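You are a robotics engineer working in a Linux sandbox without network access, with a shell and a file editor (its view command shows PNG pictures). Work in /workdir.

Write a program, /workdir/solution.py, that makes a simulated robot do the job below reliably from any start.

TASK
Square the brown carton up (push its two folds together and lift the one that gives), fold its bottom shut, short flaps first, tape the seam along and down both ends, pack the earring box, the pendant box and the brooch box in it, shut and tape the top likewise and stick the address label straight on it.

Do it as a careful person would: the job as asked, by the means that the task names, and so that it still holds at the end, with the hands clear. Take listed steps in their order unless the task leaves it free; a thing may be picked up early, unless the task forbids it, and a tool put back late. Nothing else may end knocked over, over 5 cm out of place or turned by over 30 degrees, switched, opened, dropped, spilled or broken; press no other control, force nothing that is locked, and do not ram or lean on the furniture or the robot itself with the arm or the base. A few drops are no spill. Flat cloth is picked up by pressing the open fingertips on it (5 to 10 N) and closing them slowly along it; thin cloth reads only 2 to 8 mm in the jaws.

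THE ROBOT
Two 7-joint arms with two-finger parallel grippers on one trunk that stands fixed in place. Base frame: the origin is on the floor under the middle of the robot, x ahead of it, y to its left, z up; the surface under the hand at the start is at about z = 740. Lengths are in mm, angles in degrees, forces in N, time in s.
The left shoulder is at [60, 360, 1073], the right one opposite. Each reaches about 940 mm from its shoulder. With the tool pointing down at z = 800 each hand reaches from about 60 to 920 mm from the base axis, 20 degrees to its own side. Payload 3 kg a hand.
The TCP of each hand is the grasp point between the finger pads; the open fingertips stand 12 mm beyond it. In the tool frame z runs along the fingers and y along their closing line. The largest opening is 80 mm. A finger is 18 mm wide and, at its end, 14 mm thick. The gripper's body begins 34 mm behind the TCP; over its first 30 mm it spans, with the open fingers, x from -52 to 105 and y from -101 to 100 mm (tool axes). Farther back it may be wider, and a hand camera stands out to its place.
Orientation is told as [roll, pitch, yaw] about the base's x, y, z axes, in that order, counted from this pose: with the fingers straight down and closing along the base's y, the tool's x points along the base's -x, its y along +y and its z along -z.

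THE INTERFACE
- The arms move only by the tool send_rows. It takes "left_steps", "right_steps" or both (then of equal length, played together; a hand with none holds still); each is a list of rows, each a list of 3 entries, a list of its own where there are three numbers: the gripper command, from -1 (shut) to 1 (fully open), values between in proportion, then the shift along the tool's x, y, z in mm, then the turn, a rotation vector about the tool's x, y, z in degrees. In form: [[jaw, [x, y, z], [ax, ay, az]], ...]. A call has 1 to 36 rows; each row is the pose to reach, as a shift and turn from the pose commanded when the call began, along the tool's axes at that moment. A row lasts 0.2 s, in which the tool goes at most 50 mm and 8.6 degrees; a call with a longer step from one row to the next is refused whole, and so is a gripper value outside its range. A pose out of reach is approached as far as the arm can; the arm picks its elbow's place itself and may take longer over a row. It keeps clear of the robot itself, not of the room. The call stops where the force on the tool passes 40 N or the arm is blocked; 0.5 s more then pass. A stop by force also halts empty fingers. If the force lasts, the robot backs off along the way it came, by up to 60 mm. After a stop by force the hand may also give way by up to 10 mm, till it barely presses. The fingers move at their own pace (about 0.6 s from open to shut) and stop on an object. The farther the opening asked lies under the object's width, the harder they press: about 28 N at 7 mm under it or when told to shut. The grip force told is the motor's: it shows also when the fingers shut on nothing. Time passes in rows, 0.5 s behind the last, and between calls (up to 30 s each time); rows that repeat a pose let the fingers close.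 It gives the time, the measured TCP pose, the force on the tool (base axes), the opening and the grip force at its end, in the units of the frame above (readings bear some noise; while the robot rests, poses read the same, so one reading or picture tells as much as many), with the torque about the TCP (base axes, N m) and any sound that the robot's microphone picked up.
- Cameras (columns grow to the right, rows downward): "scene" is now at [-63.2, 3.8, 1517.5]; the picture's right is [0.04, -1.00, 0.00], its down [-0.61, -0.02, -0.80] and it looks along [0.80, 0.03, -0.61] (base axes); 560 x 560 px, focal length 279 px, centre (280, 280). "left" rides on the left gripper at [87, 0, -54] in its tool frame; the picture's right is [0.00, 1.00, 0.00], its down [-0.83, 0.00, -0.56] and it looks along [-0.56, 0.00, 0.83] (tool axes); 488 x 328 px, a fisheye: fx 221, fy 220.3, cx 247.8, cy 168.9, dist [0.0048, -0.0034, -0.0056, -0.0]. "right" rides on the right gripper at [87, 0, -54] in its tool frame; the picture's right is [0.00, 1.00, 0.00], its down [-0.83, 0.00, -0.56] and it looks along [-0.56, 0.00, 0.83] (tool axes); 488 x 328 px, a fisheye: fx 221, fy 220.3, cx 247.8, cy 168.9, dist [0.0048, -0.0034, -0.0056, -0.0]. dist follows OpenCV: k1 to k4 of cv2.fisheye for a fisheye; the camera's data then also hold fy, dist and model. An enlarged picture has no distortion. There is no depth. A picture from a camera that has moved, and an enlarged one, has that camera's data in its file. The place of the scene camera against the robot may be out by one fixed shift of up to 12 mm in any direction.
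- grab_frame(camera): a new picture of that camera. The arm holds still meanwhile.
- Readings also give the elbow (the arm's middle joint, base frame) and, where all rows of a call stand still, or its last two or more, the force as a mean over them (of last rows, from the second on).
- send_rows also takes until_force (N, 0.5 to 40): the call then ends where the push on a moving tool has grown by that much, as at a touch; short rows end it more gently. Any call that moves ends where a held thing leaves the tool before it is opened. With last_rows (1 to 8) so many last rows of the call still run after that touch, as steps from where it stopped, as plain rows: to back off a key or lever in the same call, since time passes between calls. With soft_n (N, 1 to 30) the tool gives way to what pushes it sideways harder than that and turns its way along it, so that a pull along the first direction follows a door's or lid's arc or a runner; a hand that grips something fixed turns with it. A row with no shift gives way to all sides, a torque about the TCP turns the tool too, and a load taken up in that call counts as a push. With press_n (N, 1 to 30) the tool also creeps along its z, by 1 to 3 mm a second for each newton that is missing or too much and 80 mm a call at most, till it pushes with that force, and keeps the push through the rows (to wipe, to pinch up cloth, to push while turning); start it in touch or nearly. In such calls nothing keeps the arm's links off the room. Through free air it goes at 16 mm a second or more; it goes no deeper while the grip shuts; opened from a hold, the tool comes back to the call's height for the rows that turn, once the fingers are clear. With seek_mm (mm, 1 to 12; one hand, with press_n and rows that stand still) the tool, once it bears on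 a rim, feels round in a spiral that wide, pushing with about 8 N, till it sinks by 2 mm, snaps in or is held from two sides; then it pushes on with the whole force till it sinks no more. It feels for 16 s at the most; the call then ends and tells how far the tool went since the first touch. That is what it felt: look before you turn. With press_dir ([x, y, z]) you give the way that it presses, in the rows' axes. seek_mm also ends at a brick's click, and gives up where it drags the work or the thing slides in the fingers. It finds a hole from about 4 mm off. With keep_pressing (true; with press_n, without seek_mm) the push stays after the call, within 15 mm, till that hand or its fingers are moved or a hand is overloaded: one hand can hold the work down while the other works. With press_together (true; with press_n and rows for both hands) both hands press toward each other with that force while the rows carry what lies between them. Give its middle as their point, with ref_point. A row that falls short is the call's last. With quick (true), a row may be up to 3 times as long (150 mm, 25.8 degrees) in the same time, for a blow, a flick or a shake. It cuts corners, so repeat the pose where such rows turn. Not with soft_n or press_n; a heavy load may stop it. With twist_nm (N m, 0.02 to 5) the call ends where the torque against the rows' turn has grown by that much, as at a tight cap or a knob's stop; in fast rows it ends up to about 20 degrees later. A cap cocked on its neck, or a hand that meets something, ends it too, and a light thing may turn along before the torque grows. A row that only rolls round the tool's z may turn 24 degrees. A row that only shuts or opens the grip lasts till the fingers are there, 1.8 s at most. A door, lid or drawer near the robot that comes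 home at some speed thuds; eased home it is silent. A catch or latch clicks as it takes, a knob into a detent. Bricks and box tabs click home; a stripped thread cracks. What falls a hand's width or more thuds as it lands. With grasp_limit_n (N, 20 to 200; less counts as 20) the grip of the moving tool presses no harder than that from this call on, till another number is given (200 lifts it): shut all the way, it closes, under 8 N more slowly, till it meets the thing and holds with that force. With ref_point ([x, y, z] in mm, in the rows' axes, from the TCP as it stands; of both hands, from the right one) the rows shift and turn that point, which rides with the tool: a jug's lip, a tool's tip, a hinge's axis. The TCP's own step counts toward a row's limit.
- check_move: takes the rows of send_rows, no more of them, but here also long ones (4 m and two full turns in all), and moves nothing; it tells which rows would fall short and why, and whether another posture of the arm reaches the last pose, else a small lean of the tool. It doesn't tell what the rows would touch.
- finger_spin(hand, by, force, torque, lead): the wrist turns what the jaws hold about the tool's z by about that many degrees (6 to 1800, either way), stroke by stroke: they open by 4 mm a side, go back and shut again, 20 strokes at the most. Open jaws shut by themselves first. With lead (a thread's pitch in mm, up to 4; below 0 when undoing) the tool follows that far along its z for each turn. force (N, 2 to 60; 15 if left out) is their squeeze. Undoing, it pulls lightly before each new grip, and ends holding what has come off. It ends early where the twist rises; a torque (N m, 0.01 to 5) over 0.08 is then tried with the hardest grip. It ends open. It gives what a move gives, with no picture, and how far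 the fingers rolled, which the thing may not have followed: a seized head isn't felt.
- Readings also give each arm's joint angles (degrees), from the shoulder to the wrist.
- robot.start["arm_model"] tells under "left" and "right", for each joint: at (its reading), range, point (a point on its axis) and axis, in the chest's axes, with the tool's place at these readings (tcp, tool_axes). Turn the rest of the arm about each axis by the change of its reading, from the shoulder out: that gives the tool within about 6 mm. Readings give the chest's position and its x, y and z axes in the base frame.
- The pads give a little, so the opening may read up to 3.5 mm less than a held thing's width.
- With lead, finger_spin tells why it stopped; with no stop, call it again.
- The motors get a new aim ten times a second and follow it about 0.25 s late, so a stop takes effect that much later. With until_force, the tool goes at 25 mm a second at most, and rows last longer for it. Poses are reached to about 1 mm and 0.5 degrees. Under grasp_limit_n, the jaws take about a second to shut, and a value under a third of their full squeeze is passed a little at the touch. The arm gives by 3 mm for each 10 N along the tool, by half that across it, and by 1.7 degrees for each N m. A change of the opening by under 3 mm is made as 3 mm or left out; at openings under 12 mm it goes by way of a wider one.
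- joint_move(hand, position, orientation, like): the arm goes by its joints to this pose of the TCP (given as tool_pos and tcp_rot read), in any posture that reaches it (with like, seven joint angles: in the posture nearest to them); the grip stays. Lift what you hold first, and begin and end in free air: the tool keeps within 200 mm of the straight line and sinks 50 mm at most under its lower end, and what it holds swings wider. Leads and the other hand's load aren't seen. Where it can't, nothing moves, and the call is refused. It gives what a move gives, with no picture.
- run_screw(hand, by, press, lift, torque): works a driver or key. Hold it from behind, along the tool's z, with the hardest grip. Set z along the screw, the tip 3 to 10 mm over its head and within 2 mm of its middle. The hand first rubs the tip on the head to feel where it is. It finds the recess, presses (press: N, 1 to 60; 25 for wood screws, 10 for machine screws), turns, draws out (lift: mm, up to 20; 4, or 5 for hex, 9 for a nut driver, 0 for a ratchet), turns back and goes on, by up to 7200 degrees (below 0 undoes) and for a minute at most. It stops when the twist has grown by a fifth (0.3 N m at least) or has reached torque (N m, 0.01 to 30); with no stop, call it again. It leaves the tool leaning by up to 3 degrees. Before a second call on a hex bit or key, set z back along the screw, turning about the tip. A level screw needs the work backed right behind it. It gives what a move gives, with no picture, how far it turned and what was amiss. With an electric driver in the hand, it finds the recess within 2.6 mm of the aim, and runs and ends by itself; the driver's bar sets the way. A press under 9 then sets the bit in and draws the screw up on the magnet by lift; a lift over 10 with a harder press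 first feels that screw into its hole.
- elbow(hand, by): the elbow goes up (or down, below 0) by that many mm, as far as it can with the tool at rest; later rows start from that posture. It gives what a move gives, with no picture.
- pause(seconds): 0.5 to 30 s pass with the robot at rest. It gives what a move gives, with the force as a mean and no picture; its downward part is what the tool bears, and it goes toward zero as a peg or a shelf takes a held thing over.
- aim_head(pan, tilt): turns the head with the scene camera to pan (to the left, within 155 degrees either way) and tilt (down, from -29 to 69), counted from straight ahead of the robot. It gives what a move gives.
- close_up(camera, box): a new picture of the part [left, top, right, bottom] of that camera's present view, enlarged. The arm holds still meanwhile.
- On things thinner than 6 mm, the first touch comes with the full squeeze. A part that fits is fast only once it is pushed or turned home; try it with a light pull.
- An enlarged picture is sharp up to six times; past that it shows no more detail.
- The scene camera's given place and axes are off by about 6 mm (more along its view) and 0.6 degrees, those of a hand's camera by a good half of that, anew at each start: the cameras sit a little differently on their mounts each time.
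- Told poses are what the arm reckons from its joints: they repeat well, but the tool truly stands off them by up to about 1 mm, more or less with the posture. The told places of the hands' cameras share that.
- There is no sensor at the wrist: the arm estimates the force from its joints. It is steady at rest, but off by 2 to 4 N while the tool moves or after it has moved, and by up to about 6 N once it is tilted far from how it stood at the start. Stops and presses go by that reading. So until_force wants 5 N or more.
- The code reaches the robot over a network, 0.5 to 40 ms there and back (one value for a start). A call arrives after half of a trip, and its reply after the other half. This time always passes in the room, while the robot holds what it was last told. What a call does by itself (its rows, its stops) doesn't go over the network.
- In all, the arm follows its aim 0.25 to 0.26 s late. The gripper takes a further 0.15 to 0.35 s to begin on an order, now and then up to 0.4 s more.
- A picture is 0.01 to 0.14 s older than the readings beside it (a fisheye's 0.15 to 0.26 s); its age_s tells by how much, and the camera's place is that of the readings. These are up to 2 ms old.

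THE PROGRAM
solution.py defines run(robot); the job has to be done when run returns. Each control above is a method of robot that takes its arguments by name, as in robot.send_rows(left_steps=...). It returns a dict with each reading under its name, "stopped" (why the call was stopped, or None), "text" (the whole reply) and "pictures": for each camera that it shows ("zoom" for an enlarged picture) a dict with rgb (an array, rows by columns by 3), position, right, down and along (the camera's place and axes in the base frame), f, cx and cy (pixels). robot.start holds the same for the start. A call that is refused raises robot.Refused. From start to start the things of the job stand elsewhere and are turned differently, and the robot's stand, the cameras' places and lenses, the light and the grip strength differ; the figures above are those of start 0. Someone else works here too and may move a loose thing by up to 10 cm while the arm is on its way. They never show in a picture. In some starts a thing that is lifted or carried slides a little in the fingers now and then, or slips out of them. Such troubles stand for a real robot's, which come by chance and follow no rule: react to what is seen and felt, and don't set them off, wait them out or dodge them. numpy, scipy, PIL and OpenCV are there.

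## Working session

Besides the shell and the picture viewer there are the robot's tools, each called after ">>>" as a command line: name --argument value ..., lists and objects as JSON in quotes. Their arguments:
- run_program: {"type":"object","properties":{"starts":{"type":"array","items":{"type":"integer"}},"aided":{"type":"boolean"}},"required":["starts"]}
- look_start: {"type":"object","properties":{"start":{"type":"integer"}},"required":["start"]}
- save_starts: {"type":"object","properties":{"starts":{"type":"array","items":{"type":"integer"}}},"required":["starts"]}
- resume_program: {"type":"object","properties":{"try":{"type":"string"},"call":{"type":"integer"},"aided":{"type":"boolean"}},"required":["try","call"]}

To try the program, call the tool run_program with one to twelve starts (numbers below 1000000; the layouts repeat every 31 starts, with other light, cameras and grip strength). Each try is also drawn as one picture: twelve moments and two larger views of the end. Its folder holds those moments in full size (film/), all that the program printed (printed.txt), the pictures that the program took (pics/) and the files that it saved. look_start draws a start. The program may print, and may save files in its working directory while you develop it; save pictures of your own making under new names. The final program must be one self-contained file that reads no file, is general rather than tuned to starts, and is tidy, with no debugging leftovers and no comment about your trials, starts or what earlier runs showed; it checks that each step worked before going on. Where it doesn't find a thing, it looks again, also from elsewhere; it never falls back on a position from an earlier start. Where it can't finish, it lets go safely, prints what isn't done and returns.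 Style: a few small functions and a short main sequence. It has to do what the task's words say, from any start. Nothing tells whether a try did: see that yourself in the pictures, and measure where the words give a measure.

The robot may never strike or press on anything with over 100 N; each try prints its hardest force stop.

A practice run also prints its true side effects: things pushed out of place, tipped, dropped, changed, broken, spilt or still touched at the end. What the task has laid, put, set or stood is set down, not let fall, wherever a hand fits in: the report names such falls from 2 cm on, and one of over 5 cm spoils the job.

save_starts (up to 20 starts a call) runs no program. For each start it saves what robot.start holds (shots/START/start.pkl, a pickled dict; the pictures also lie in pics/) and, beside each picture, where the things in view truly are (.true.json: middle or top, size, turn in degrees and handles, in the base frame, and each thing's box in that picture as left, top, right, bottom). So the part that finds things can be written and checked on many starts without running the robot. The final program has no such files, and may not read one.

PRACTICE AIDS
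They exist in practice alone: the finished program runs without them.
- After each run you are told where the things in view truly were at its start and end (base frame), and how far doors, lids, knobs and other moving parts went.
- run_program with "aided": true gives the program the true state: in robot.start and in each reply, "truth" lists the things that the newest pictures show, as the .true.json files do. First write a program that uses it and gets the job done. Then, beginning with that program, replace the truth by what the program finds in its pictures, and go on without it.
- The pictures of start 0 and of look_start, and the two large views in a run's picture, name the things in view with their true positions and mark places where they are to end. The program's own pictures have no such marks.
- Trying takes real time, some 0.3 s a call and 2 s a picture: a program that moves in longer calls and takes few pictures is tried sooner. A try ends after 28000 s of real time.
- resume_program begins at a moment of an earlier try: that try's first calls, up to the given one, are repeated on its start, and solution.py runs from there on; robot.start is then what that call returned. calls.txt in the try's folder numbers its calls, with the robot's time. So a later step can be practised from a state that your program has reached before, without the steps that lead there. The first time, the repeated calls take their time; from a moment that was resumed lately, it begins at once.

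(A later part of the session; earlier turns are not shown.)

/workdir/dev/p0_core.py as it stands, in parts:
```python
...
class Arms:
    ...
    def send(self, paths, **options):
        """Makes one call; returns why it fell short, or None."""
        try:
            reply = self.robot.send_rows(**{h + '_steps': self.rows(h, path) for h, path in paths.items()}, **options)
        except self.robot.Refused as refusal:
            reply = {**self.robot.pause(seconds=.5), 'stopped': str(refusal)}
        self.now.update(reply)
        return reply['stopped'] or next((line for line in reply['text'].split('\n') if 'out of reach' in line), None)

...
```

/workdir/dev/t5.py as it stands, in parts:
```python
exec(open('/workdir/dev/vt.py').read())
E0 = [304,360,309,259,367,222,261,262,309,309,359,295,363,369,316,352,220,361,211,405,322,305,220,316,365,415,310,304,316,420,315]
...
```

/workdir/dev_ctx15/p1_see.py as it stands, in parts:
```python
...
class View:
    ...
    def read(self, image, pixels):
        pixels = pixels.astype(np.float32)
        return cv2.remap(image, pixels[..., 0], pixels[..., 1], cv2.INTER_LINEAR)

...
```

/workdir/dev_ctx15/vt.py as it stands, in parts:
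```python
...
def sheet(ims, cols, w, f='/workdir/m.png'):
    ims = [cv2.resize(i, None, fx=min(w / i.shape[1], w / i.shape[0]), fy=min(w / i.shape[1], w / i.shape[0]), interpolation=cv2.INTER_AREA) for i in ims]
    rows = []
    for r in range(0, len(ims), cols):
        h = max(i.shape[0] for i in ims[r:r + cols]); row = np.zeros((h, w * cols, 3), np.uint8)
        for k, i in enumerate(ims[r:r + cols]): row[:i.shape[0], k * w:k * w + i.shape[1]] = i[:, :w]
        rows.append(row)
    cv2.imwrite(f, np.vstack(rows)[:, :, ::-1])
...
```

View /workdir/m1.png

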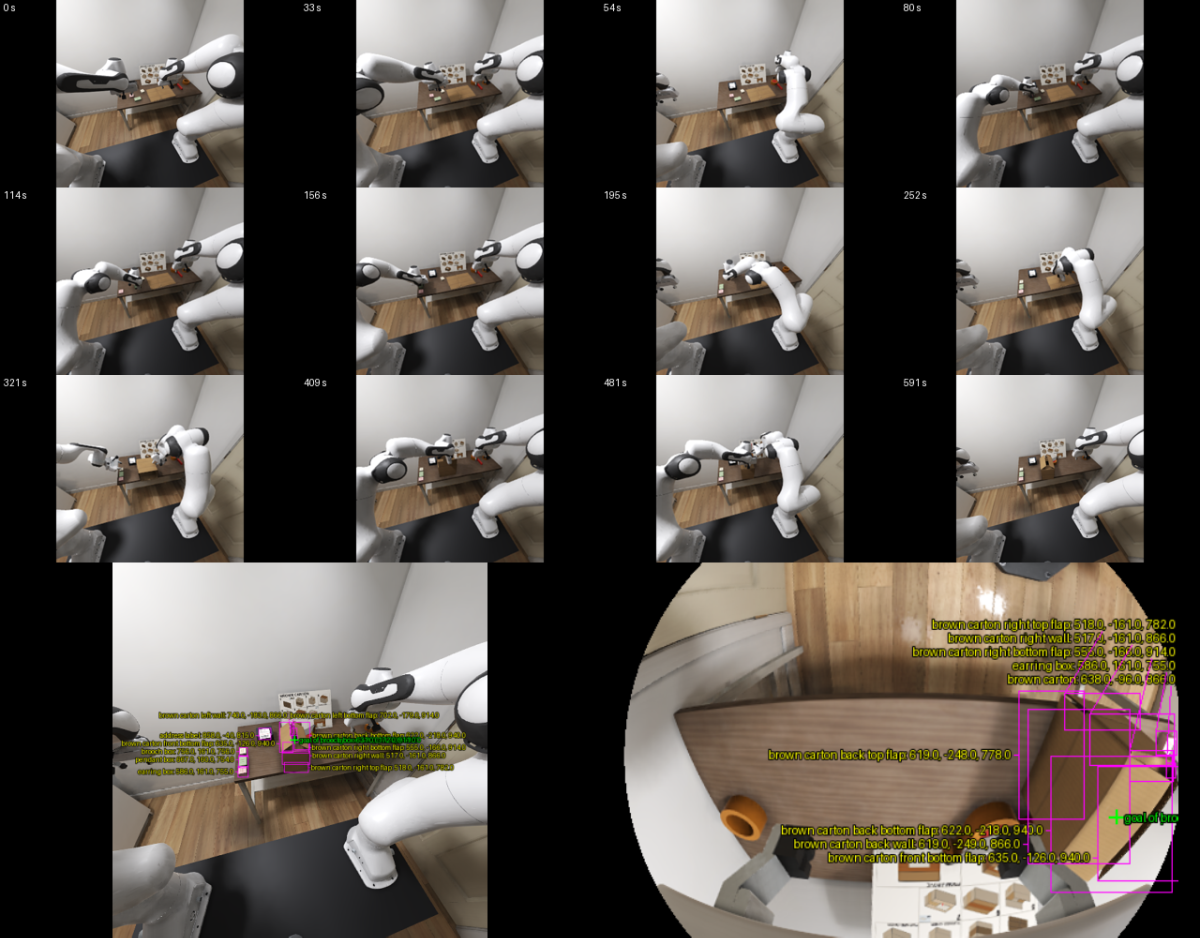

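View /workdir/m.png

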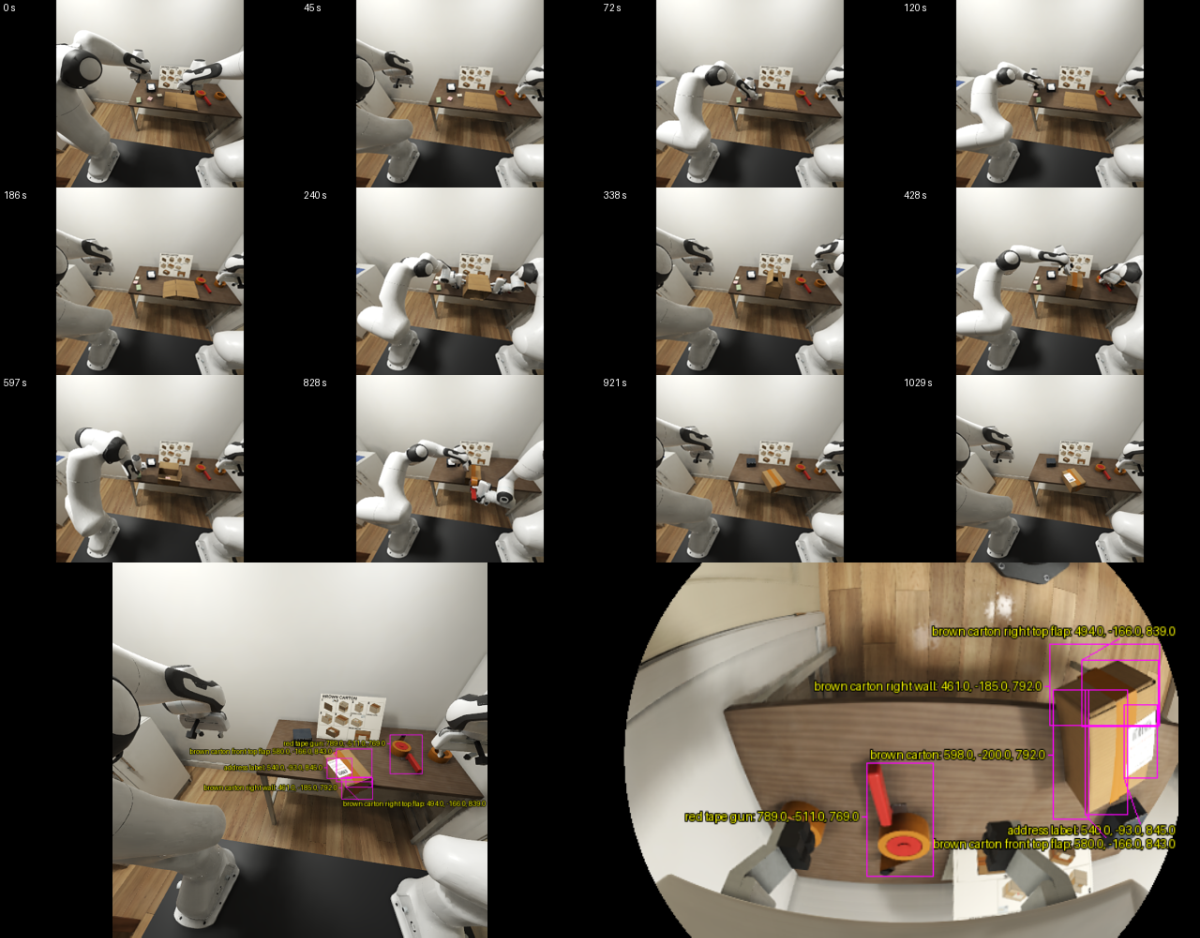

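```bash
cd /workdir && awk '$2>815' runs/094_start234/calls.txt | tr '\n' ';' | sed 's/send_rows/sr/g; s/ s / /g'; echo; ls runs/094_start234/pics | grep png | tail -14 | tr '\n' ' '; cat dev/e45.py; python3 - <<'EOF'
exec(open('/workdir/dev/vt.py').read())
ims=[]
for f in sorted(glob.glob('runs/094_start234/pics/*.png'))[-12:]:
    im=cv2.imread(f)[:,:,::-1].copy(); cv2.putText(im,f.split('/')[-1],(10,30),0,1,(255,255,0),2); ims.append(im)
sheet(ims,4,300)
ims=[]
for f in sorted(glob.glob('runs/094_start233/pics/*.png'))[-16:]:
    im=cv2.imread(f)[:,:,::-1].copy(); cv2.putText(im,f.split('/')[-1],(10,30),0,1,(255,255,0),2); ims.append(im)
sheet(ims,4,300,'/workdir/m1.png')
EOF
```

```text
366 816.0 sr;367 823.8 sr;368 824.9 sr;369 825.9 sr;370 827.8 sr;371 834.1 sr;372 837.5 sr;373 840.6 sr;374 845.9 sr;375 848.8 sr;376 850.4 sr;377 852.1 sr;378 853.5 sr;379 858.8 sr;380 860.9 joint_move;381 861.0 close_up;382 862.1 sr;383 862.1 close_up;384 863.6 close_up;385 864.3 close_up;386 869.6 sr;387 872.2 sr;388 875.2 sr;389 876.5 sr;390 881.5 sr;391 889.4 sr;392 890.3 sr;393 894.2 sr;394 896.0 sr;395 898.6 sr;396 900.3 sr;397 902.3 sr;398 904.0 sr;399 906.0 sr;400 913.5 sr;401 914.4 joint_move;402 915.6 sr;403 915.6 close_up;404 921.0 close_up;405 921.9 close_up;406 925.8 sr;407 926.9 pause;408 926.9 grab_frame;409 930.1 sr;410 932.8 sr;411 933.8 pause;412 933.9 grab_frame;413 936.4 sr;414 939.1 sr;415 947.3 sr;416 948.7 sr;417 952.6 sr;418 954.4 sr;419 957.4 sr;420 960.3 sr;421 963.5 sr;422 964.6 sr;423 965.8 sr;424 973.5 sr;425 975.1 sr;426 975.1 close_up;427 977.0 close_up;428 978.0 close_up;429 982.9 sr;430 984.2 sr;431 992.0 sr;432 995.9 sr;433 997.7 sr;434 1005.4 sr;435 1009.2 sr;436 1010.9 sr;437 1018.7 sr;438 1022.4 sr;439 1023.6 sr;440 1027.3 sr;441 1027.3 close_up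;442 1029.0 close_up;
429_zoom.png 431_zoom.png 432_zoom.png 433_zoom.png 452_zoom.png 453_zoom.png 455_zoom.png 458_left.png 462_left.png 477_zoom.png 478_zoom.png 479_zoom.png 493_zoom.png 494_zoom.png 
def setup(robot):
    _R[0] = r = Counted(robot)
    r.start = {**robot.pause(seconds=.5), 'pictures': robot.grab_frame(camera='scene')['pictures']}
    job = Job(r); arms, eyes = job.arms, job.eyes
    for e, v in zip(eyes.errors.values(), ([-8.5, -3.5, -1.0, -0.1, -0.4, -1.0], [-0.1, 0.4, -6.1, 0.3, 0.0, 0.6], [2.6, -0.1, -1.3, 0.1, 0.4, 0.6])): e[:] = v
    eyes.table = Table(535, 262)
    job.carton = place(635, -179, -7, RIM_UPRIGHT); job.angles = []
    job.look()
    return job, arms, eyes, r
def run(robot):
    job, arms, eyes, r = setup(robot)
    try:
        job.do(job.put_label_on); job.do(job.press_label); print('done')
    except Failed as e: print(e)
    finally: dump()
```

View /workdir/m.png

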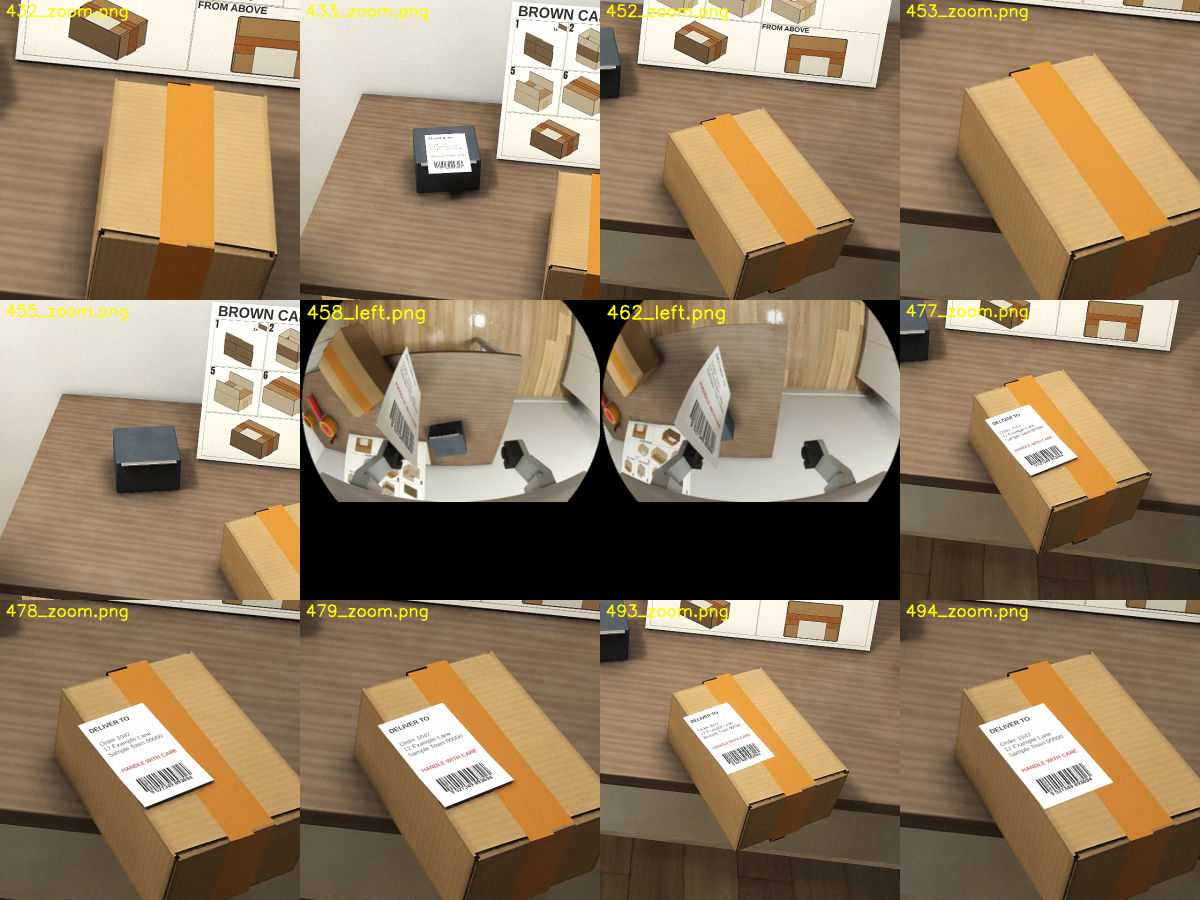

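View /workdir/m1.png

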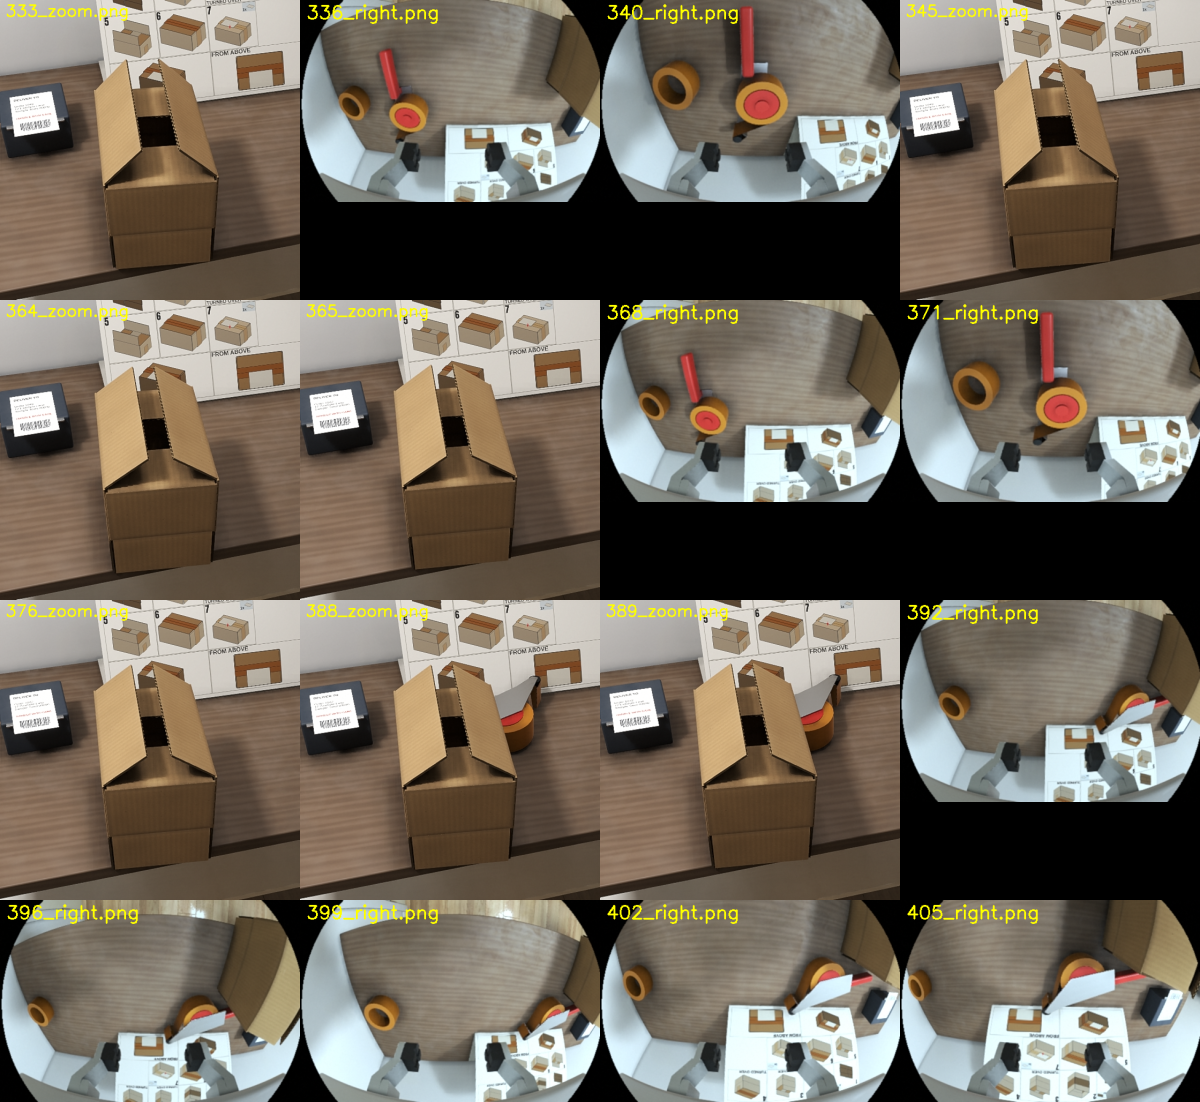

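```bash
cd /workdir && cat dev/p4_job.py
```

```text
# --------------------------------------------------------------------- job

def near(carton, goal, mm, degrees):
    return np.linalg.norm(carton.O - goal.O) < mm and abs(wrap(bearing(carton.X) - bearing(goal.X), 180)) < degrees


class Job:
    """The steps. Each begins and ends with the hands parked and the carton just seen."""

    def __init__(self, robot):
        self.arms = Arms(robot)
        self.eyes = Eyes(self.arms)
        self.carton = place(700, -200, -90)     # the middle of the first search
        self.angles = [2]                       # of its walls while it lies, then of its upper flaps
        self.places = None
        self.boxes = dict.fromkeys(BOXES, vec(0, 0, 0))     # those still on the table
        self.gun_home = None        # where the tape gun is to be put back
        self.gun_drawn = 0          # by how much it was drawn into reach

    def do(self, step):
        """Tries a step until its checks hold."""
        for tries in range(6):
            try:
                if tries:
                    self.let_go()
                    self.look()
                return step()
            except (Stopped, self.arms.robot.Refused) as trouble:
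                reason = trouble
        raise Failed(reason)

    def let_go(self):
        """Backs both hands off, puts what they carry back where it was and parks them."""
        arms = self.arms
        for hand in (RIGHT, LEFT):      # the left one is what holds the carton still
            if hand not in arms.source or arms.now[hand + '_gripper_force'] < 3 or arms.width(hand) < 10:
                arms.grip(hand, arms.width(hand) + 12)
            arms.attempt({hand: shifted(arms.aim[hand], -arms.aim[hand].R[:, 2] * 50)}, 8)
        for hand, pose in list(arms.source.items()):
            put_down(arms, hand, pose, 1000)
        arms.park()

    def look(self, carton=None, angles=None):
        """Parks the hands and finds the carton, which is expected as given or as last seen."""
        self.arms.park()
        carton = carton or self.carton
        find = self.eyes.lying if carton.O[2] == TABLE else self.eyes.standing
        self.carton, self.angles = find(carton, self.angles if angles is None else angles)

    def look_round(self):
        self.look()
        check(self.eyes.calibrate(self.carton), 'the cameras do not agree')
        self.eyes.find_table()
        check(self.eyes.label(), 'the label is not to be seen')
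        self.places = Places(self.eyes.table, self.eyes.gun())
        self.look()

    def arrange_boxes(self, zone):
        """Moves boxes until none is in the zone and each can be picked up for packing."""
        for _ in range(12):
            for name, at in self.eyes.boxes(self.boxes).items():
                off = at - self.boxes[name]
                if np.hypot(*off[:2]) > 4 or abs(wrap(off[2], 90)) > 5:     # less is noise: keep the plan
                    self.boxes[name] = at
            layout = Layout(self.arms, self.eyes.table, self.eyes.feeder, carton_shape(self.carton, self.angles),
                            self.places.packing, zone, next(iter(self.boxes)))
            moves = layout.plan(self.boxes)
            if not moves:
                return layout
            act, name, grip, to = moves[0]
            act(self.arms, self.eyes, name, self.boxes[name], grip, to)
            self.boxes[name] = to
            self.look()
        raise Stopped('the boxes do not come out of the way')

    def make_room(self, *more):
        flat = self.carton if self.carton.O[2] == TABLE else self.places.flat
        self.arrange_boxes(np.vstack([self.places.work_zone(flat), *more]))

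    def bring_near(self):
        """One hand fetches the flat carton, two set it straight."""
        goal = self.places.flat
        for spots, mm, degrees in (({RIGHT: 75}, 25, 90), ({LEFT: -75, RIGHT: 190}, 8, 3)):
            if not near(self.carton, goal, mm, degrees):
                self.make_room()
                drag_flat(self.arms, self.carton, goal, spots)
                self.look(goal)
            check(near(self.carton, goal, mm + 5, degrees + 1), 'the flat carton does not follow the fingers')

    def open_up(self):
        self.make_room()
        if self.angles[0] < 15:
            raise_fold(self.arms, self.carton)
            self.look()
        check(self.angles[0] > 15, 'the fold does not rise')

    def square_up(self):
        if self.angles[0] < 58:
            break_creases(self.arms, self.carton, self.angles[0])
            self.look()
        check(self.angles[0] > 58, 'the walls spring back')

    def stand(self):
        x, y, _ = self.carton.O
        self.make_room(region(x - 35, x + 35, y, y + 245))      # under the left hand, wherever the carton has slid
        stand_up(self.arms, self.carton, self.angles[0], self.places.across.O[:2])
        self.look(self.places.across, [0] * 4)

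    def shut_short_flaps(self):
        for level in (84.5, 78):        # one that stands up a little may wedge the long flaps
            fold_short_flaps(self.arms, self.carton)
            self.look(None, [self.angles[0], 88, self.angles[2], 88])
            if min(self.angles[1::2]) > level:
                return
        raise Stopped('the short flaps spring back')

    def turn_to(self, goal):
        swivel(self.arms, self.carton, self.angles, goal)
        self.look(goal, [np.mean(self.angles[::2]), np.mean(self.angles[1::2])] * 2)
        check(near(self.carton, goal, 20, 6), 'the carton does not turn')

    def turn_seam_ahead(self):
        self.turn_to(self.places.ahead(self.carton.O[2]))

    def shut_long_flaps(self):
        fold_long_flaps(self.arms, self.carton, max(0, -min(self.angles[::2])))
        self.look(None, [42, 90, 42, 90])
        check(min(self.angles[::2]) > 33, 'the long flaps spring back')

    def take_gun(self):
        gun = self.eyes.gun()
        if not within_reach(RIGHT, on_gun(gun)):
            slide_gun(self.arms, gun, 45)
            self.gun_drawn += 45
            gun = self.eyes.gun()
        self.gun_home = self.gun_home or on_gun(gun)
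        take(self.arms, RIGHT, on_gun(gun), 0, 22, -gun.X * 10)     # one finger braces the gun at its roll

    def lay_gun_down(self):
        self.arms.move({RIGHT: self.gun_home._replace(p=vec(620, self.gun_home.p[1], 1000), jaw=0)}, 25)
        put_down(self.arms, RIGHT, self.gun_home, 0)
        self.gun_home = None
        self.arms.park()

    def tape(self):
        if not self.eyes.taped(self.carton):
            self.take_gun()
            self.carton, self.angles = self.eyes.standing(self.carton, self.angles)
            hold_long_flaps(self.arms, self.carton)
            bring_gun(self.arms, self.carton)
            tape_seam(self.arms, self.carton)
            tape_near_end(self.arms, self.carton)
            self.lay_gun_down()
            check(self.eyes.taped(self.carton), 'the tape does not run along the seam and down the end')
        self.look(None, [])

    def put_gun_back(self):
        if self.gun_home:       # it has slipped out of the fingers on its way there
            self.take_gun()
            self.lay_gun_down()
        if self.gun_drawn:
            slide_gun(self.arms, self.eyes.gun(), -self.gun_drawn)
            self.arms.park()

    def turn_upright(self):
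        self.make_room()
        flip(self.arms, self.carton)
        self.look(self.carton._replace(O=vec(*self.carton.O[:2], RIM_UPRIGHT)), [0] * 4)

    def open_wide(self):
        spread_long_flaps(self.arms, self.carton)
        self.look(None, [-46, 0, -46, 0])
        check(max(self.angles[::2]) < -35, 'the long flaps spring back')

    def turn_for_packing(self):
        self.make_room()
        self.turn_to(self.places.packing)

    def pack(self, name):
        if not near(self.carton, self.places.packing, 20, 6):
            self.turn_for_packing()
        grip = next(self.arrange_boxes(self.places.packing_zone()).packing_grips(name, self.boxes), None)
        if not grip:
            self.turn_seam_ahead()
            raise Stopped(f'the {name} cannot be got at')
        take_box(self.arms, self.eyes, name, self.boxes[name], grip)
        self.arms.shift(LEFT, UP * 190, 25)
        self.carton, self.angles = self.eyes.standing(self.carton, self.angles)
        lower_in(self.arms, self.carton, name, grip)
        del self.boxes[name]
        self.look()

    def put_label_on(self):
        if not self.eyes.label_on(self.carton):
            label = self.eyes.label()
            if label:
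                take_label(self.arms, label)
            else:       # it has stayed on a finger
                self.arms.grip(LEFT, 0)
            lay_label(self.arms, self.carton)
            self.look()
            check(self.eyes.label_on(self.carton), 'the label is not on the carton')

    def press_label(self):
        label = self.eyes.label_on(self.carton)
        check(label, 'the label is not on the carton')
        dab_label(self.arms, label)
        self.look()
        label = self.eyes.label_on(self.carton)
        if not (label and near(label, self.carton, 60, 5)):
            raise Failed('the label does not lie straight on the carton')


def run(robot):
    job = Job(robot)
    shut = [job.shut_short_flaps, job.turn_seam_ahead, job.shut_long_flaps]
    stages = {'square the carton up': [job.look_round, job.bring_near, job.open_up, job.square_up, job.stand],
              'fold the bottom shut': shut,
              'tape the bottom': [job.tape],
              'pack the boxes': [job.turn_upright, job.open_wide, *(partial(job.pack, name) for name in BOXES)],
              'fold the top shut': shut,
              'tape the top': [job.tape],
              'stick the label on': [job.put_label_on, job.press_label],
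              'put the tape gun back': [job.put_gun_back]}
    for n, steps in enumerate(stages.values()):
        try:
            for step in steps:
                job.do(step)
        except (Failed, robot.Refused) as trouble:
            print(f'Stopped because {trouble}. Not done:', ', '.join(list(stages)[n:]))
            with suppress(Failed, robot.Refused):
                job.let_go()
            return
    print('The carton is packed, taped and labelled.')
```

```bash
cd /workdir && cat dev/p2_do.py
```

```text
# ---------------------------------------------------------------- squaring

def drag_flat(arms, flat, goal, spots):
    """Slides the flat carton, towards the robot first, under the fingertips of each hand at its spot along it."""
    def pressing(at, hand, up=0):
        height, lean = (16.5, 10) if hand == LEFT else (19.5, 0)
        return Pose(at.O + at.X * spots[hand] + UP * (height + up), axes(leaning(at.X, lean), at.X), 60)
    arms.travel({hand: pressing(flat, hand, 20) for hand in spots}, 900)
    arms.move({hand: pressing(flat, hand) for hand in spots}, 4)
    nearer = flat._replace(O=vec(goal.O[0], *flat.O[1:]))
    arms.move({hand: [pressing(nearer, hand), pressing(goal, hand)] for hand in spots}, 10, 2)
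    arms.move({hand: pressing(goal, hand, 20) for hand in spots}, 5)


def raise_fold(arms, flat):
    """Pushes the two folds together and lifts the right one, which gives."""
    O, X, Y = flat

    def hands(angle, push):
        lean = np.clip(angle - 20, 0, 42)
        R = axes(leaning(X, lean), X)
        left = O + X * (push - HALF_LENGTH) + UP * (1.5 + lean * .155) - R @ vec(9, 0, 12)
        right = (O + X * (HALF_LENGTH + 9 - push + 2 * HALF_WIDTH * cos(angle) + CARD * sin(angle))
                 + UP * (14 + 2 * HALF_WIDTH * max(0, sin(angle) - .035)))
        return Pose(left, R, 80), Pose(right, axes(-UP, X), 80)
    left, right = hands(0, -8)
    arms.travel({LEFT: shifted(left, UP * 30), RIGHT: shifted(right, UP * 30)}, 900)
    arms.move({LEFT: left, RIGHT: right}, 10)
    arms.move(both([hands(0, 13)] * 3), 4)
    arms.move(both(hands(a, np.interp(a, [8, 20, 40, 80], [13, 7, 3, 2])) for a in range(4, 77, 4)), 6)
    arms.move({RIGHT: [hands(a, -1)[1] for a in range(68, 19, -8)]}, 10)
    arms.move({RIGHT: shifted(arms.aim[RIGHT], X * 15 + UP * 10), LEFT: shifted(arms.aim[LEFT], UP * 15 - X * 8)}, 10)


def behind_wall(flat, angle, push=2):
    """The left fingertips low against the left wall, which stands at that angle, so that the carton cannot slide."""
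    O, X, Y = flat
    lean = np.clip(angle - 22, 20, 58)
    R = axes(leaning(X, lean), X)
    height = 2 + max(18 * sin(lean), 61 * sin(lean) - 46 * cos(lean) + 5)
    wall = ((height - CARD) * cos(angle) - CARD) / sin(angle) - HALF_LENGTH
    return Pose(O + X * (wall + push) + UP * height - R @ vec(9, 0, 12), R, 80)


def astride_fold(flat, angle, press):
    """A right fingertip on either side of the upper fold; they part as it opens, or it would wedge itself in."""
    O, X, Y = flat
    lean, seat, jaw = min(50, 90 - angle / 2), max(angle, 45), np.interp(angle, [35, 86], [16, 36])
    fold = O + X * HALF_LENGTH + UP * CARD + (X * cos(angle) + UP * sin(angle)) * (2 * HALF_WIDTH - press)
    lower = fold + UP * (CARD - jaw * sin(lean)) + X * (CARD + (CARD - jaw * sin(lean)) * cos(seat)) / sin(seat)
    fingers = leaning(-X, lean)
    return Pose(lower + (UP * sin(lean) - X * cos(lean)) * jaw / 2 - fingers * 12, axes(fingers, -Y), jaw)


def break_creases(arms, flat, rest):
    """Bends the walls past square, so that they spring back less."""
    X, stop, straddle = flat.X, partial(behind_wall, flat), partial(astride_fold, flat)
    grip = straddle(rest, 0)
    arms.travel({RIGHT: shifted(grip, X * 25 + UP * 50), LEFT: shifted(stop(rest), UP * 20 - X * 8)}, 0)
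    arms.move({RIGHT: [shifted(grip, X * 20), grip], LEFT: stop(rest, 0)}, 10)
    arms.move(both((stop(a, 4), straddle(a, np.interp(a, [30, 80], [1, 3]))) for a in range(30, 81, 10)), 8, 4)
    arms.move({LEFT: stop(86), RIGHT: straddle(86, 4)}, 4)
    press = 4
    for _ in range(3):      # the table's friction takes over from the left hand
        press += np.clip((24 - arms.force(RIGHT)[2]) / 3, -3, 4)
        arms.move({RIGHT: straddle(86, press)}, 3)
    arms.shift(LEFT, (UP - X) * 30, 10)
    arms.shift(LEFT, UP * 130 - X * 150, 35)
    for a in (95, 105, 115, 125, 135):
        arms.move({RIGHT: straddle(a, np.interp(a, [95, 135], [press, 2]))}, 8, 4)
    arms.move({RIGHT: [straddle(a, -2) for a in range(125, 74, -10)]}, 10, 4)
    arms.shift(RIGHT, (X + UP * .7) * 45, 10)


def both(pairs):
    """Pairs of left and right poses as ways for the two hands."""
    return dict(zip((LEFT, RIGHT), zip(*pairs)))


def palms(left, right, across, slant=0):
    """Level hands whose fingertips touch two points from either side; across runs from left to right."""
    towards_robot = np.cross(across, UP)
    turns = [axes(way * cos(slant) - towards_robot * sin(slant), towards_robot) for way in (across, -across)]
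    return [Pose(point - R @ vec(9 * (slant > 0), 0, 12), R, 16) for point, R in zip((left, right), turns)]


def roll_over(arms, across, middle, lift, goal):
    """Lifts what the hands squeeze, turns its near side up and sets its middle down at goal."""
    held = arms.aim[LEFT], arms.aim[RIGHT]

    def carried(angle, at, gap=0):
        Q = turn(across, -angle)
        return [Pose(at + Q @ (p - middle - R[:, 2] * gap), Q @ R, jaw) for p, R, jaw in held]
    top, over = middle + UP * lift, vec(goal[0], goal[1], middle[2] + lift)
    arms.move(both([carried(0, top)] + [carried(90 * k, top + (over - top) * k) for k in np.arange(1, 19) / 18]), 12)
    arms.move(both([carried(90, goal + UP * 8)]), 12)
    arms.move(both([carried(90, goal), carried(90, goal, 12)]), 3)
    arms.move(both([carried(90, goal, 40)]), 12)


def stand_up(arms, flat, rest, goal):
    """Squeezes the lying sleeve square and stands it on its top flaps."""
    O, X, Y = flat

    def squeeze(angle, push):
        wall, out = X * cos(angle) + UP * sin(angle), X * sin(angle) - UP * cos(angle)
        left = O + UP * CARD - X * (HALF_LENGTH - push) + wall * 97 - out * CARD - UP * 21.5
        right = O + UP * CARD + X * (HALF_LENGTH - push) + wall * 143 + out * CARD - UP * 21.5
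        return palms(left + UP * 43, right, X)
    left, right = squeeze(rest, -35)
    arms.travel({LEFT: left, RIGHT: right}, 930)
    arms.move(both([squeeze(rest, -5)]), 15)
    arms.move(both([squeeze(rest, 1)] + [squeeze(a, 2) for a in np.linspace(rest, 90, 5)[1:]] + [squeeze(90, 8)]), 4)
    roll_over(arms, X, O + UP * (CARD + HALF_WIDTH), 85, vec(*goal, RIM_BOTTOM_UP - HALF_HEIGHT + 1))


def flip(arms, carton):
    """Turns the carton from bottom up to upright, in two quarter turns by its long walls."""
    O, X, Y = carton
    end, wall = HALF_LENGTH + CARD, HALF_WIDTH + CARD
    middle = vec(O[0], O[1], RIM_BOTTOM_UP - HALF_HEIGHT)
    on_end = vec(O[0] + 35, O[1], TABLE + end)
    upright = vec(O[0], O[1], RIM_UPRIGHT - HALF_HEIGHT)
    for start, grip, lift, goal in ((middle, middle, 65, on_end), (on_end, on_end - X * 30 + UP * 10, 40, upright)):
        def squeeze(push):
            return palms(grip + Y * (wall - push), grip - Y * (wall - push), -Y, 20)
        arms.travel(dict(zip((LEFT, RIGHT), squeeze(-35))), 900)
        arms.move(both([squeeze(-5)]), 15)
        arms.move(both([squeeze(7)]), 3)
        roll_over(arms, -Y, start, lift, goal + UP * .5)


# ------------------------------------------------------------------- flaps

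def folding(crease, inwards, camera, angle, radius, lean, jaw, finger=1):
    """The pose in which the leading (1) or trailing (-1) fingertip holds a flap at an angle from upright."""
    fingers = leaning(inwards, lean)
    closing = inwards * cos(lean) + UP * sin(lean)
    outer = UP * sin(angle) - inwards * cos(angle)
    tip = crease + radius * (inwards * sin(angle) + UP * cos(angle)) + outer * (CARD + 6.75 * abs(closing @ outer))
    return Pose(tip - closing * finger * (jaw / 2 + 6.75) - fingers * 12, axes(fingers, camera), jaw)


def fold_short_flaps(arms, carton, furthest=174):
    """Both at once, far past level, from where they spring back to level. The seam lies across the table."""
    O, X, Y = carton

    def hands(angle):
        return [folding(O + end * HALF_LENGTH - UP * 3.9, -end, -Y, angle, 38, min(45, (190 - angle) * .7), 64)
                for end in (-X, X)]
    left, right = hands(-25)
    arms.travel({LEFT: shifted(left, UP * 40 - X * 45), RIGHT: shifted(right, UP * 40 + X * 45)}, O[2] + 110)
    arms.move(both([(left, right)]), 20)
    arms.move(both(hands(a) for a in [*range(0, 161, 10), furthest, furthest]), 5, 4)
    arms.move(both(hands(a) for a in range(150, 69, -20)), 6, 4)
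    arms.move({LEFT: shifted(arms.aim[LEFT], UP * 80 - X * 50), RIGHT: shifted(arms.aim[RIGHT], UP * 80 + X * 50)})


def spread_long_flaps(arms, carton):
    """Bends both long flaps outwards, to let a hand in. The seam points ahead."""
    O, X, Y = carton

    def hands(angle):
        return [folding(O + side * (HALF_WIDTH + CARD), side, -X, angle, 56, -35, 56, -1) for side in (Y, -Y)]
    left, right = hands(-8)
    arms.travel({LEFT: shifted(left, UP * 45), RIGHT: shifted(right, UP * 45)}, O[2] + 130)
    arms.move(both([(left, right)]), 12)
    arms.move(both(hands(a) for a in range(0, 101, 10)), 6)
    arms.move({hand: shifted(arms.aim[hand], UP * 110) for hand in SIDE}, 12)


def fold_long_flaps(arms, carton, spread):
    """Both at once, to level; they spring back half way. The seam points ahead."""
    O, X, Y = carton

    def hands(angle):
        return [folding(O + side * HALF_WIDTH + X * 15, -side, -X, angle, 45, 48, 70) for side in (Y, -Y)]
    left, right = hands(-spread - 22)
    arms.travel({LEFT: shifted(left, (UP + Y) * 45), RIGHT: shifted(right, (UP - Y) * 45)}, O[2] + 110)
    arms.move(both([(left, right)]), 15)
    arms.move(both(hands(a) for a in [*np.arange(-spread, 91, 10), 98]), 6)
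    arms.move(both(hands(a) for a in (75, 55, 35)), 10)
    arms.move({LEFT: shifted(arms.aim[LEFT], (UP + Y) * 45), RIGHT: shifted(arms.aim[RIGHT], (UP - Y) * 45)})


def swivel(arms, carton, flaps, goal):
    """Pinches the flap that is to face left and slides the carton to goal."""
    sides = [-carton.Y, carton.X, carton.Y, -carton.X]
    across = int(abs(goal.X[1]) > .7)
    n = max((across, across + 2), key=lambda n: sides[n] @ heading(135))
    along = -leaning(sides[n], .65 * flaps[n])
    crease = carton.O + sides[n] * ((HALF_WIDTH, HALF_LENGTH)[across] + CARD / 2) - UP * 3.9 * across
    pinch = Pose(crease + along * 66, axes(-along, np.cross(sides[n], UP)), 72)
    arms.travel({LEFT: shifted(pinch, along * 45)}, carton.O[2] + 120)
    arms.move({LEFT: pinch}, 12)
    check(1 < arms.grip(LEFT, 0) < 6, 'the flap is not between the fingers')
    angle, way = wrap(bearing(-goal.X if across else goal.Y) - bearing(sides[n])), []
    for k in np.arange(1, 25) / 24:
        Q, middle = turn(UP, angle * k), carton.O + (goal.O - carton.O) * k
        way.append(Pose(middle + Q @ (pinch.p - carton.O) + UP * min(1, 12 * (1 - k)), Q @ pinch.R, 0))
    arms.move({LEFT: way}, 10)
    arms.grip(LEFT, pinch.jaw)
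    arms.shift(LEFT, Q @ along * 45)


# ---------------------------------------------------- taking, putting down

def take(arms, hand, pose, jaw, width, beside=0):
    """Goes down beside a pose, then to it, and shuts the fingers to jaw on a thing of that width."""
    arms.move({hand: shifted(pose, beside + UP * 35)}, 20)
    arms.move({hand: [shifted(pose, beside), pose]}, 5, until_force=10)
    check(abs(arms.grip(hand, jaw) - width) < 4 and arms.holding[hand], 'the fingers hold nothing of the right width')
    arms.source[hand] = pose
    arms.shift(hand, UP * 15, 8)


def put_down(arms, hand, pose, height):
    shut = pose._replace(jaw=arms.aim[hand].jaw)
    arms.move({hand: arms.route(hand, shifted(shut, UP * 25), height)}, 25)
    arms.attempt({hand: shifted(shut, UP * .5)}, 5, until_force=10)
    arms.grip(hand, pose.jaw)
    arms.shift(hand, UP * 70)


# ------------------------------------------------------------------ taping

def on_gun(gun, back=0):
    return Pose(gun.O - gun.X * back, axes(leaning(gun.X, GUN_TILT), -gun.X), 44)


def slide_gun(arms, gun, by):
    """Draws the lying gun nearer, or pushes it back, by the end of its handle."""
    take(arms, RIGHT, on_gun(gun, 100), 0, 22)
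    put_down(arms, RIGHT, on_gun(gun, 100 + by), 0)


def holding_gun(roller, handle, side):
    """The right hand's pose for the place of the gun's roller, the way of its handle and the side of its roll."""
    fingers = np.cross(handle, side) * cos(GUN_TILT - 1) - handle * sin(GUN_TILT - 1)
    return Pose(roller + handle * 169 + side * 36, axes(fingers, handle), 0)


def gun_at(carton, x, z, tilt, y=0):
    """With the roller x along the seam and z over the shut flaps."""
    O, X, Y = carton
    handle = UP * cos(tilt) - X * sin(tilt)
    return holding_gun(O + X * x + Y * y + UP * (z + 2), handle, np.cross(Y, handle))


def bring_gun(arms, carton):
    """Takes the gun behind the carton, low and with its weight over the roller: if it fell, it would fall flat."""
    O, X, Y = carton

    def low(x, y, yaw, rise, lean=20):
        Q = np.c_[X, Y, UP] @ turn(UP, yaw) @ turn(EY, rise) @ turn(UP, lean)
        return holding_gun(vec(*O[:2], TABLE + 50) + X * x + Y * y, -Q[:, 0], Q[:, 1])
    way = (160, -385, -45, 22), (120, -370, -60, 55), (150, -260, -80, 68), (145, -130, -90, 80, 5)
    arms.move({RIGHT: [low(*at) for at in way]})
    arms.move({RIGHT: gun_at(carton, 134, -41, -1)}, 30)


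def hold_long_flaps(arms, carton):
    """The left fingers get astride both long flaps and press them down."""
    O, X, Y = carton

    def astride(angle, press=0):
        return Pose(O - X * 80 + UP * (12 + CARD + 60 * cos(angle) - press), axes(-UP, -X),
                    min(80, 2 * (HALF_WIDTH - 60 * sin(angle) + CARD * cos(angle))))
    arms.travel({LEFT: astride(30, -25)}, O[2] + 110)
    arms.move({LEFT: [astride(a) for a in range(30, 91, 4)] + [astride(90, 10)]}, 5)
    check(arms.force(LEFT)[2] < 26, 'the long flaps do not go down')


def tape_seam(arms, carton):
    """Up the far end and along the seam. The left hand gives way once the tape holds the flaps down."""
    gun = partial(gun_at, carton)
    arms.move({RIGHT: gun(113, -40, -1)}, 4)
    arms.move({RIGHT: gun(104, 2, -1)}, 4)
    check(re.search(r'\brip\b', arms.now['text']), 'no tape is heard to come off the roll')
    arms.move({RIGHT: [gun(107, 22, -1), gun(102, 22, 1), gun(98, 14, 3), gun(90, 11, 3), gun(40, 11, 3)]}, 4, 3)
    check(arms.width(RIGHT) < 25, 'the roller is caught at the far edge')
    arms.shift(LEFT, UP * 30, 6)
    arms.shift(LEFT, carton.Y * 170 + UP * 20, 35)
    arms.move({RIGHT: [gun(10, 10, 12), gun(-100, 10, 12), gun(-105, 9, 35)]}, 6, 5)


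def tape_near_end(arms, carton):
    """Round the edge and down, then the blade cuts the tape. The left hand holds the carton meanwhile."""
    O, X, Y = carton
    gun, R = partial(gun_at, carton), axes(leaning(-Y, 30), Y)
    hold = Pose(O + X * 30 + Y * 45 + UP * 2 - R @ vec(-9, 0, 12), R, 80)
    arms.move({LEFT: [shifted(hold, UP * 50), shifted(hold, UP * 8)]}, 20)
    arms.move({LEFT: shifted(hold, -UP * 6)}, 4)
    edge = (-112, 10, 45), (-120, 9, 55), (-127, 3, 62), (-129, -5, 66), (-127, -11, 72)
    arms.move({RIGHT: [gun(*at) for at in edge]}, 4, 3)
    arms.move({RIGHT: gun(-121, -11, 74)}, 4, 3)
    arms.move({RIGHT: gun(-118, -35, 74)}, 4, 3)
    arms.move({RIGHT: [gun(-118, -35, 60), gun(-112, -35, 38)]}, 4, 3)
    arms.move({RIGHT: gun(-150, -37, 38)}, 4)
    arms.move({RIGHT: gun(-150, 0, 15, -150), LEFT: shifted(hold, UP * 50)}, 15)


# --------------------------------------------------------------- labelling

def pinching(tip, along, slope, jaw):
    """Fingers one above the other that point along a level way and slope down to tip."""
    fingers = leaning(along, 90 - slope)
    return Pose(tip - fingers * 12, axes(fingers, np.cross(UP, along)), jaw)


def take_label(arms, label):
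    """Pinches the end that overhangs the feeder and peels the label off."""
    tip = label.O - label.X * 42

    def at(back, up, jaw):
        return pinching(tip - label.X * back + UP * up, label.X, 42, jaw)
    arms.travel({LEFT: at(40, 50, 34)}, 960)
    arms.move({LEFT: [at(30, 8, 34), at(0, 2, 34)]}, 8)
    arms.attempt({LEFT: [at(0, 2 + k, 34 - 4.25 * k) for k in range(1, 9)]})     # it may come off with a jerk
    arms.grip(LEFT, 0)
    arms.move({LEFT: [at(2, 30, 0), at(12, 55, 0), at(35, 100, 0)]}, 5)


def lay_label(arms, carton):
    """Lays the label on the left flap, free end first. The right hand presses that end on while the left lets go."""
    O, X, Y = carton
    end, fingers = O + UP * 2 + X * 57 + Y * 33, leaning(unit(Y * 2 - X), 28)
    press = Pose(end - X * 19 - UP * 4 - fingers * 12, axes(fingers, X), 0)

    def at(rise, slope, above=0, jaw=0):
        return pinching(end + (UP * sin(rise) - X * cos(rise)) * 98 + UP * above, X, slope, jaw)
    arms.travel({LEFT: at(42, 30, 25), RIGHT: shifted(press, UP * 45 + X * 30 - Y * 100)}, 1000)
    arms.move({LEFT: [at(42, 30), at(30, 30), at(18, 38), at(9, 45)]}, 5, 3)
    arms.move({RIGHT: shifted(press, UP * 45 + X * 8)}, 20)
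    arms.move({RIGHT: press}, 4)
    arms.holding[LEFT] = False
    arms.move({LEFT: at(9, 45, 5, 14)}, 1)
    arms.shift(LEFT, -X * 39, 3)
    arms.shift(LEFT, UP * 50 + Y * 30)
    arms.shift(RIGHT, UP * 30, 10)


def dab_label(arms, label):
    """Presses the label on all over with the right fingertips."""
    def at(x, up, jaw):
        return Pose(label.O + label.X * x + UP * (12 + up), axes(-UP, -label.X), jaw)
    arms.travel({RIGHT: at(46, 15, 0)}, 950)
    for jaw, way in ((0, 1), (22, -1), (44, 1)):
        arms.grip(RIGHT, jaw)
        arms.move({RIGHT: [at(x * way, up, jaw) for x in np.linspace(46, -46, 6) for up in (6, -5, -5, -5, 6)]}, 8)
    arms.shift(RIGHT, UP * 50)
```

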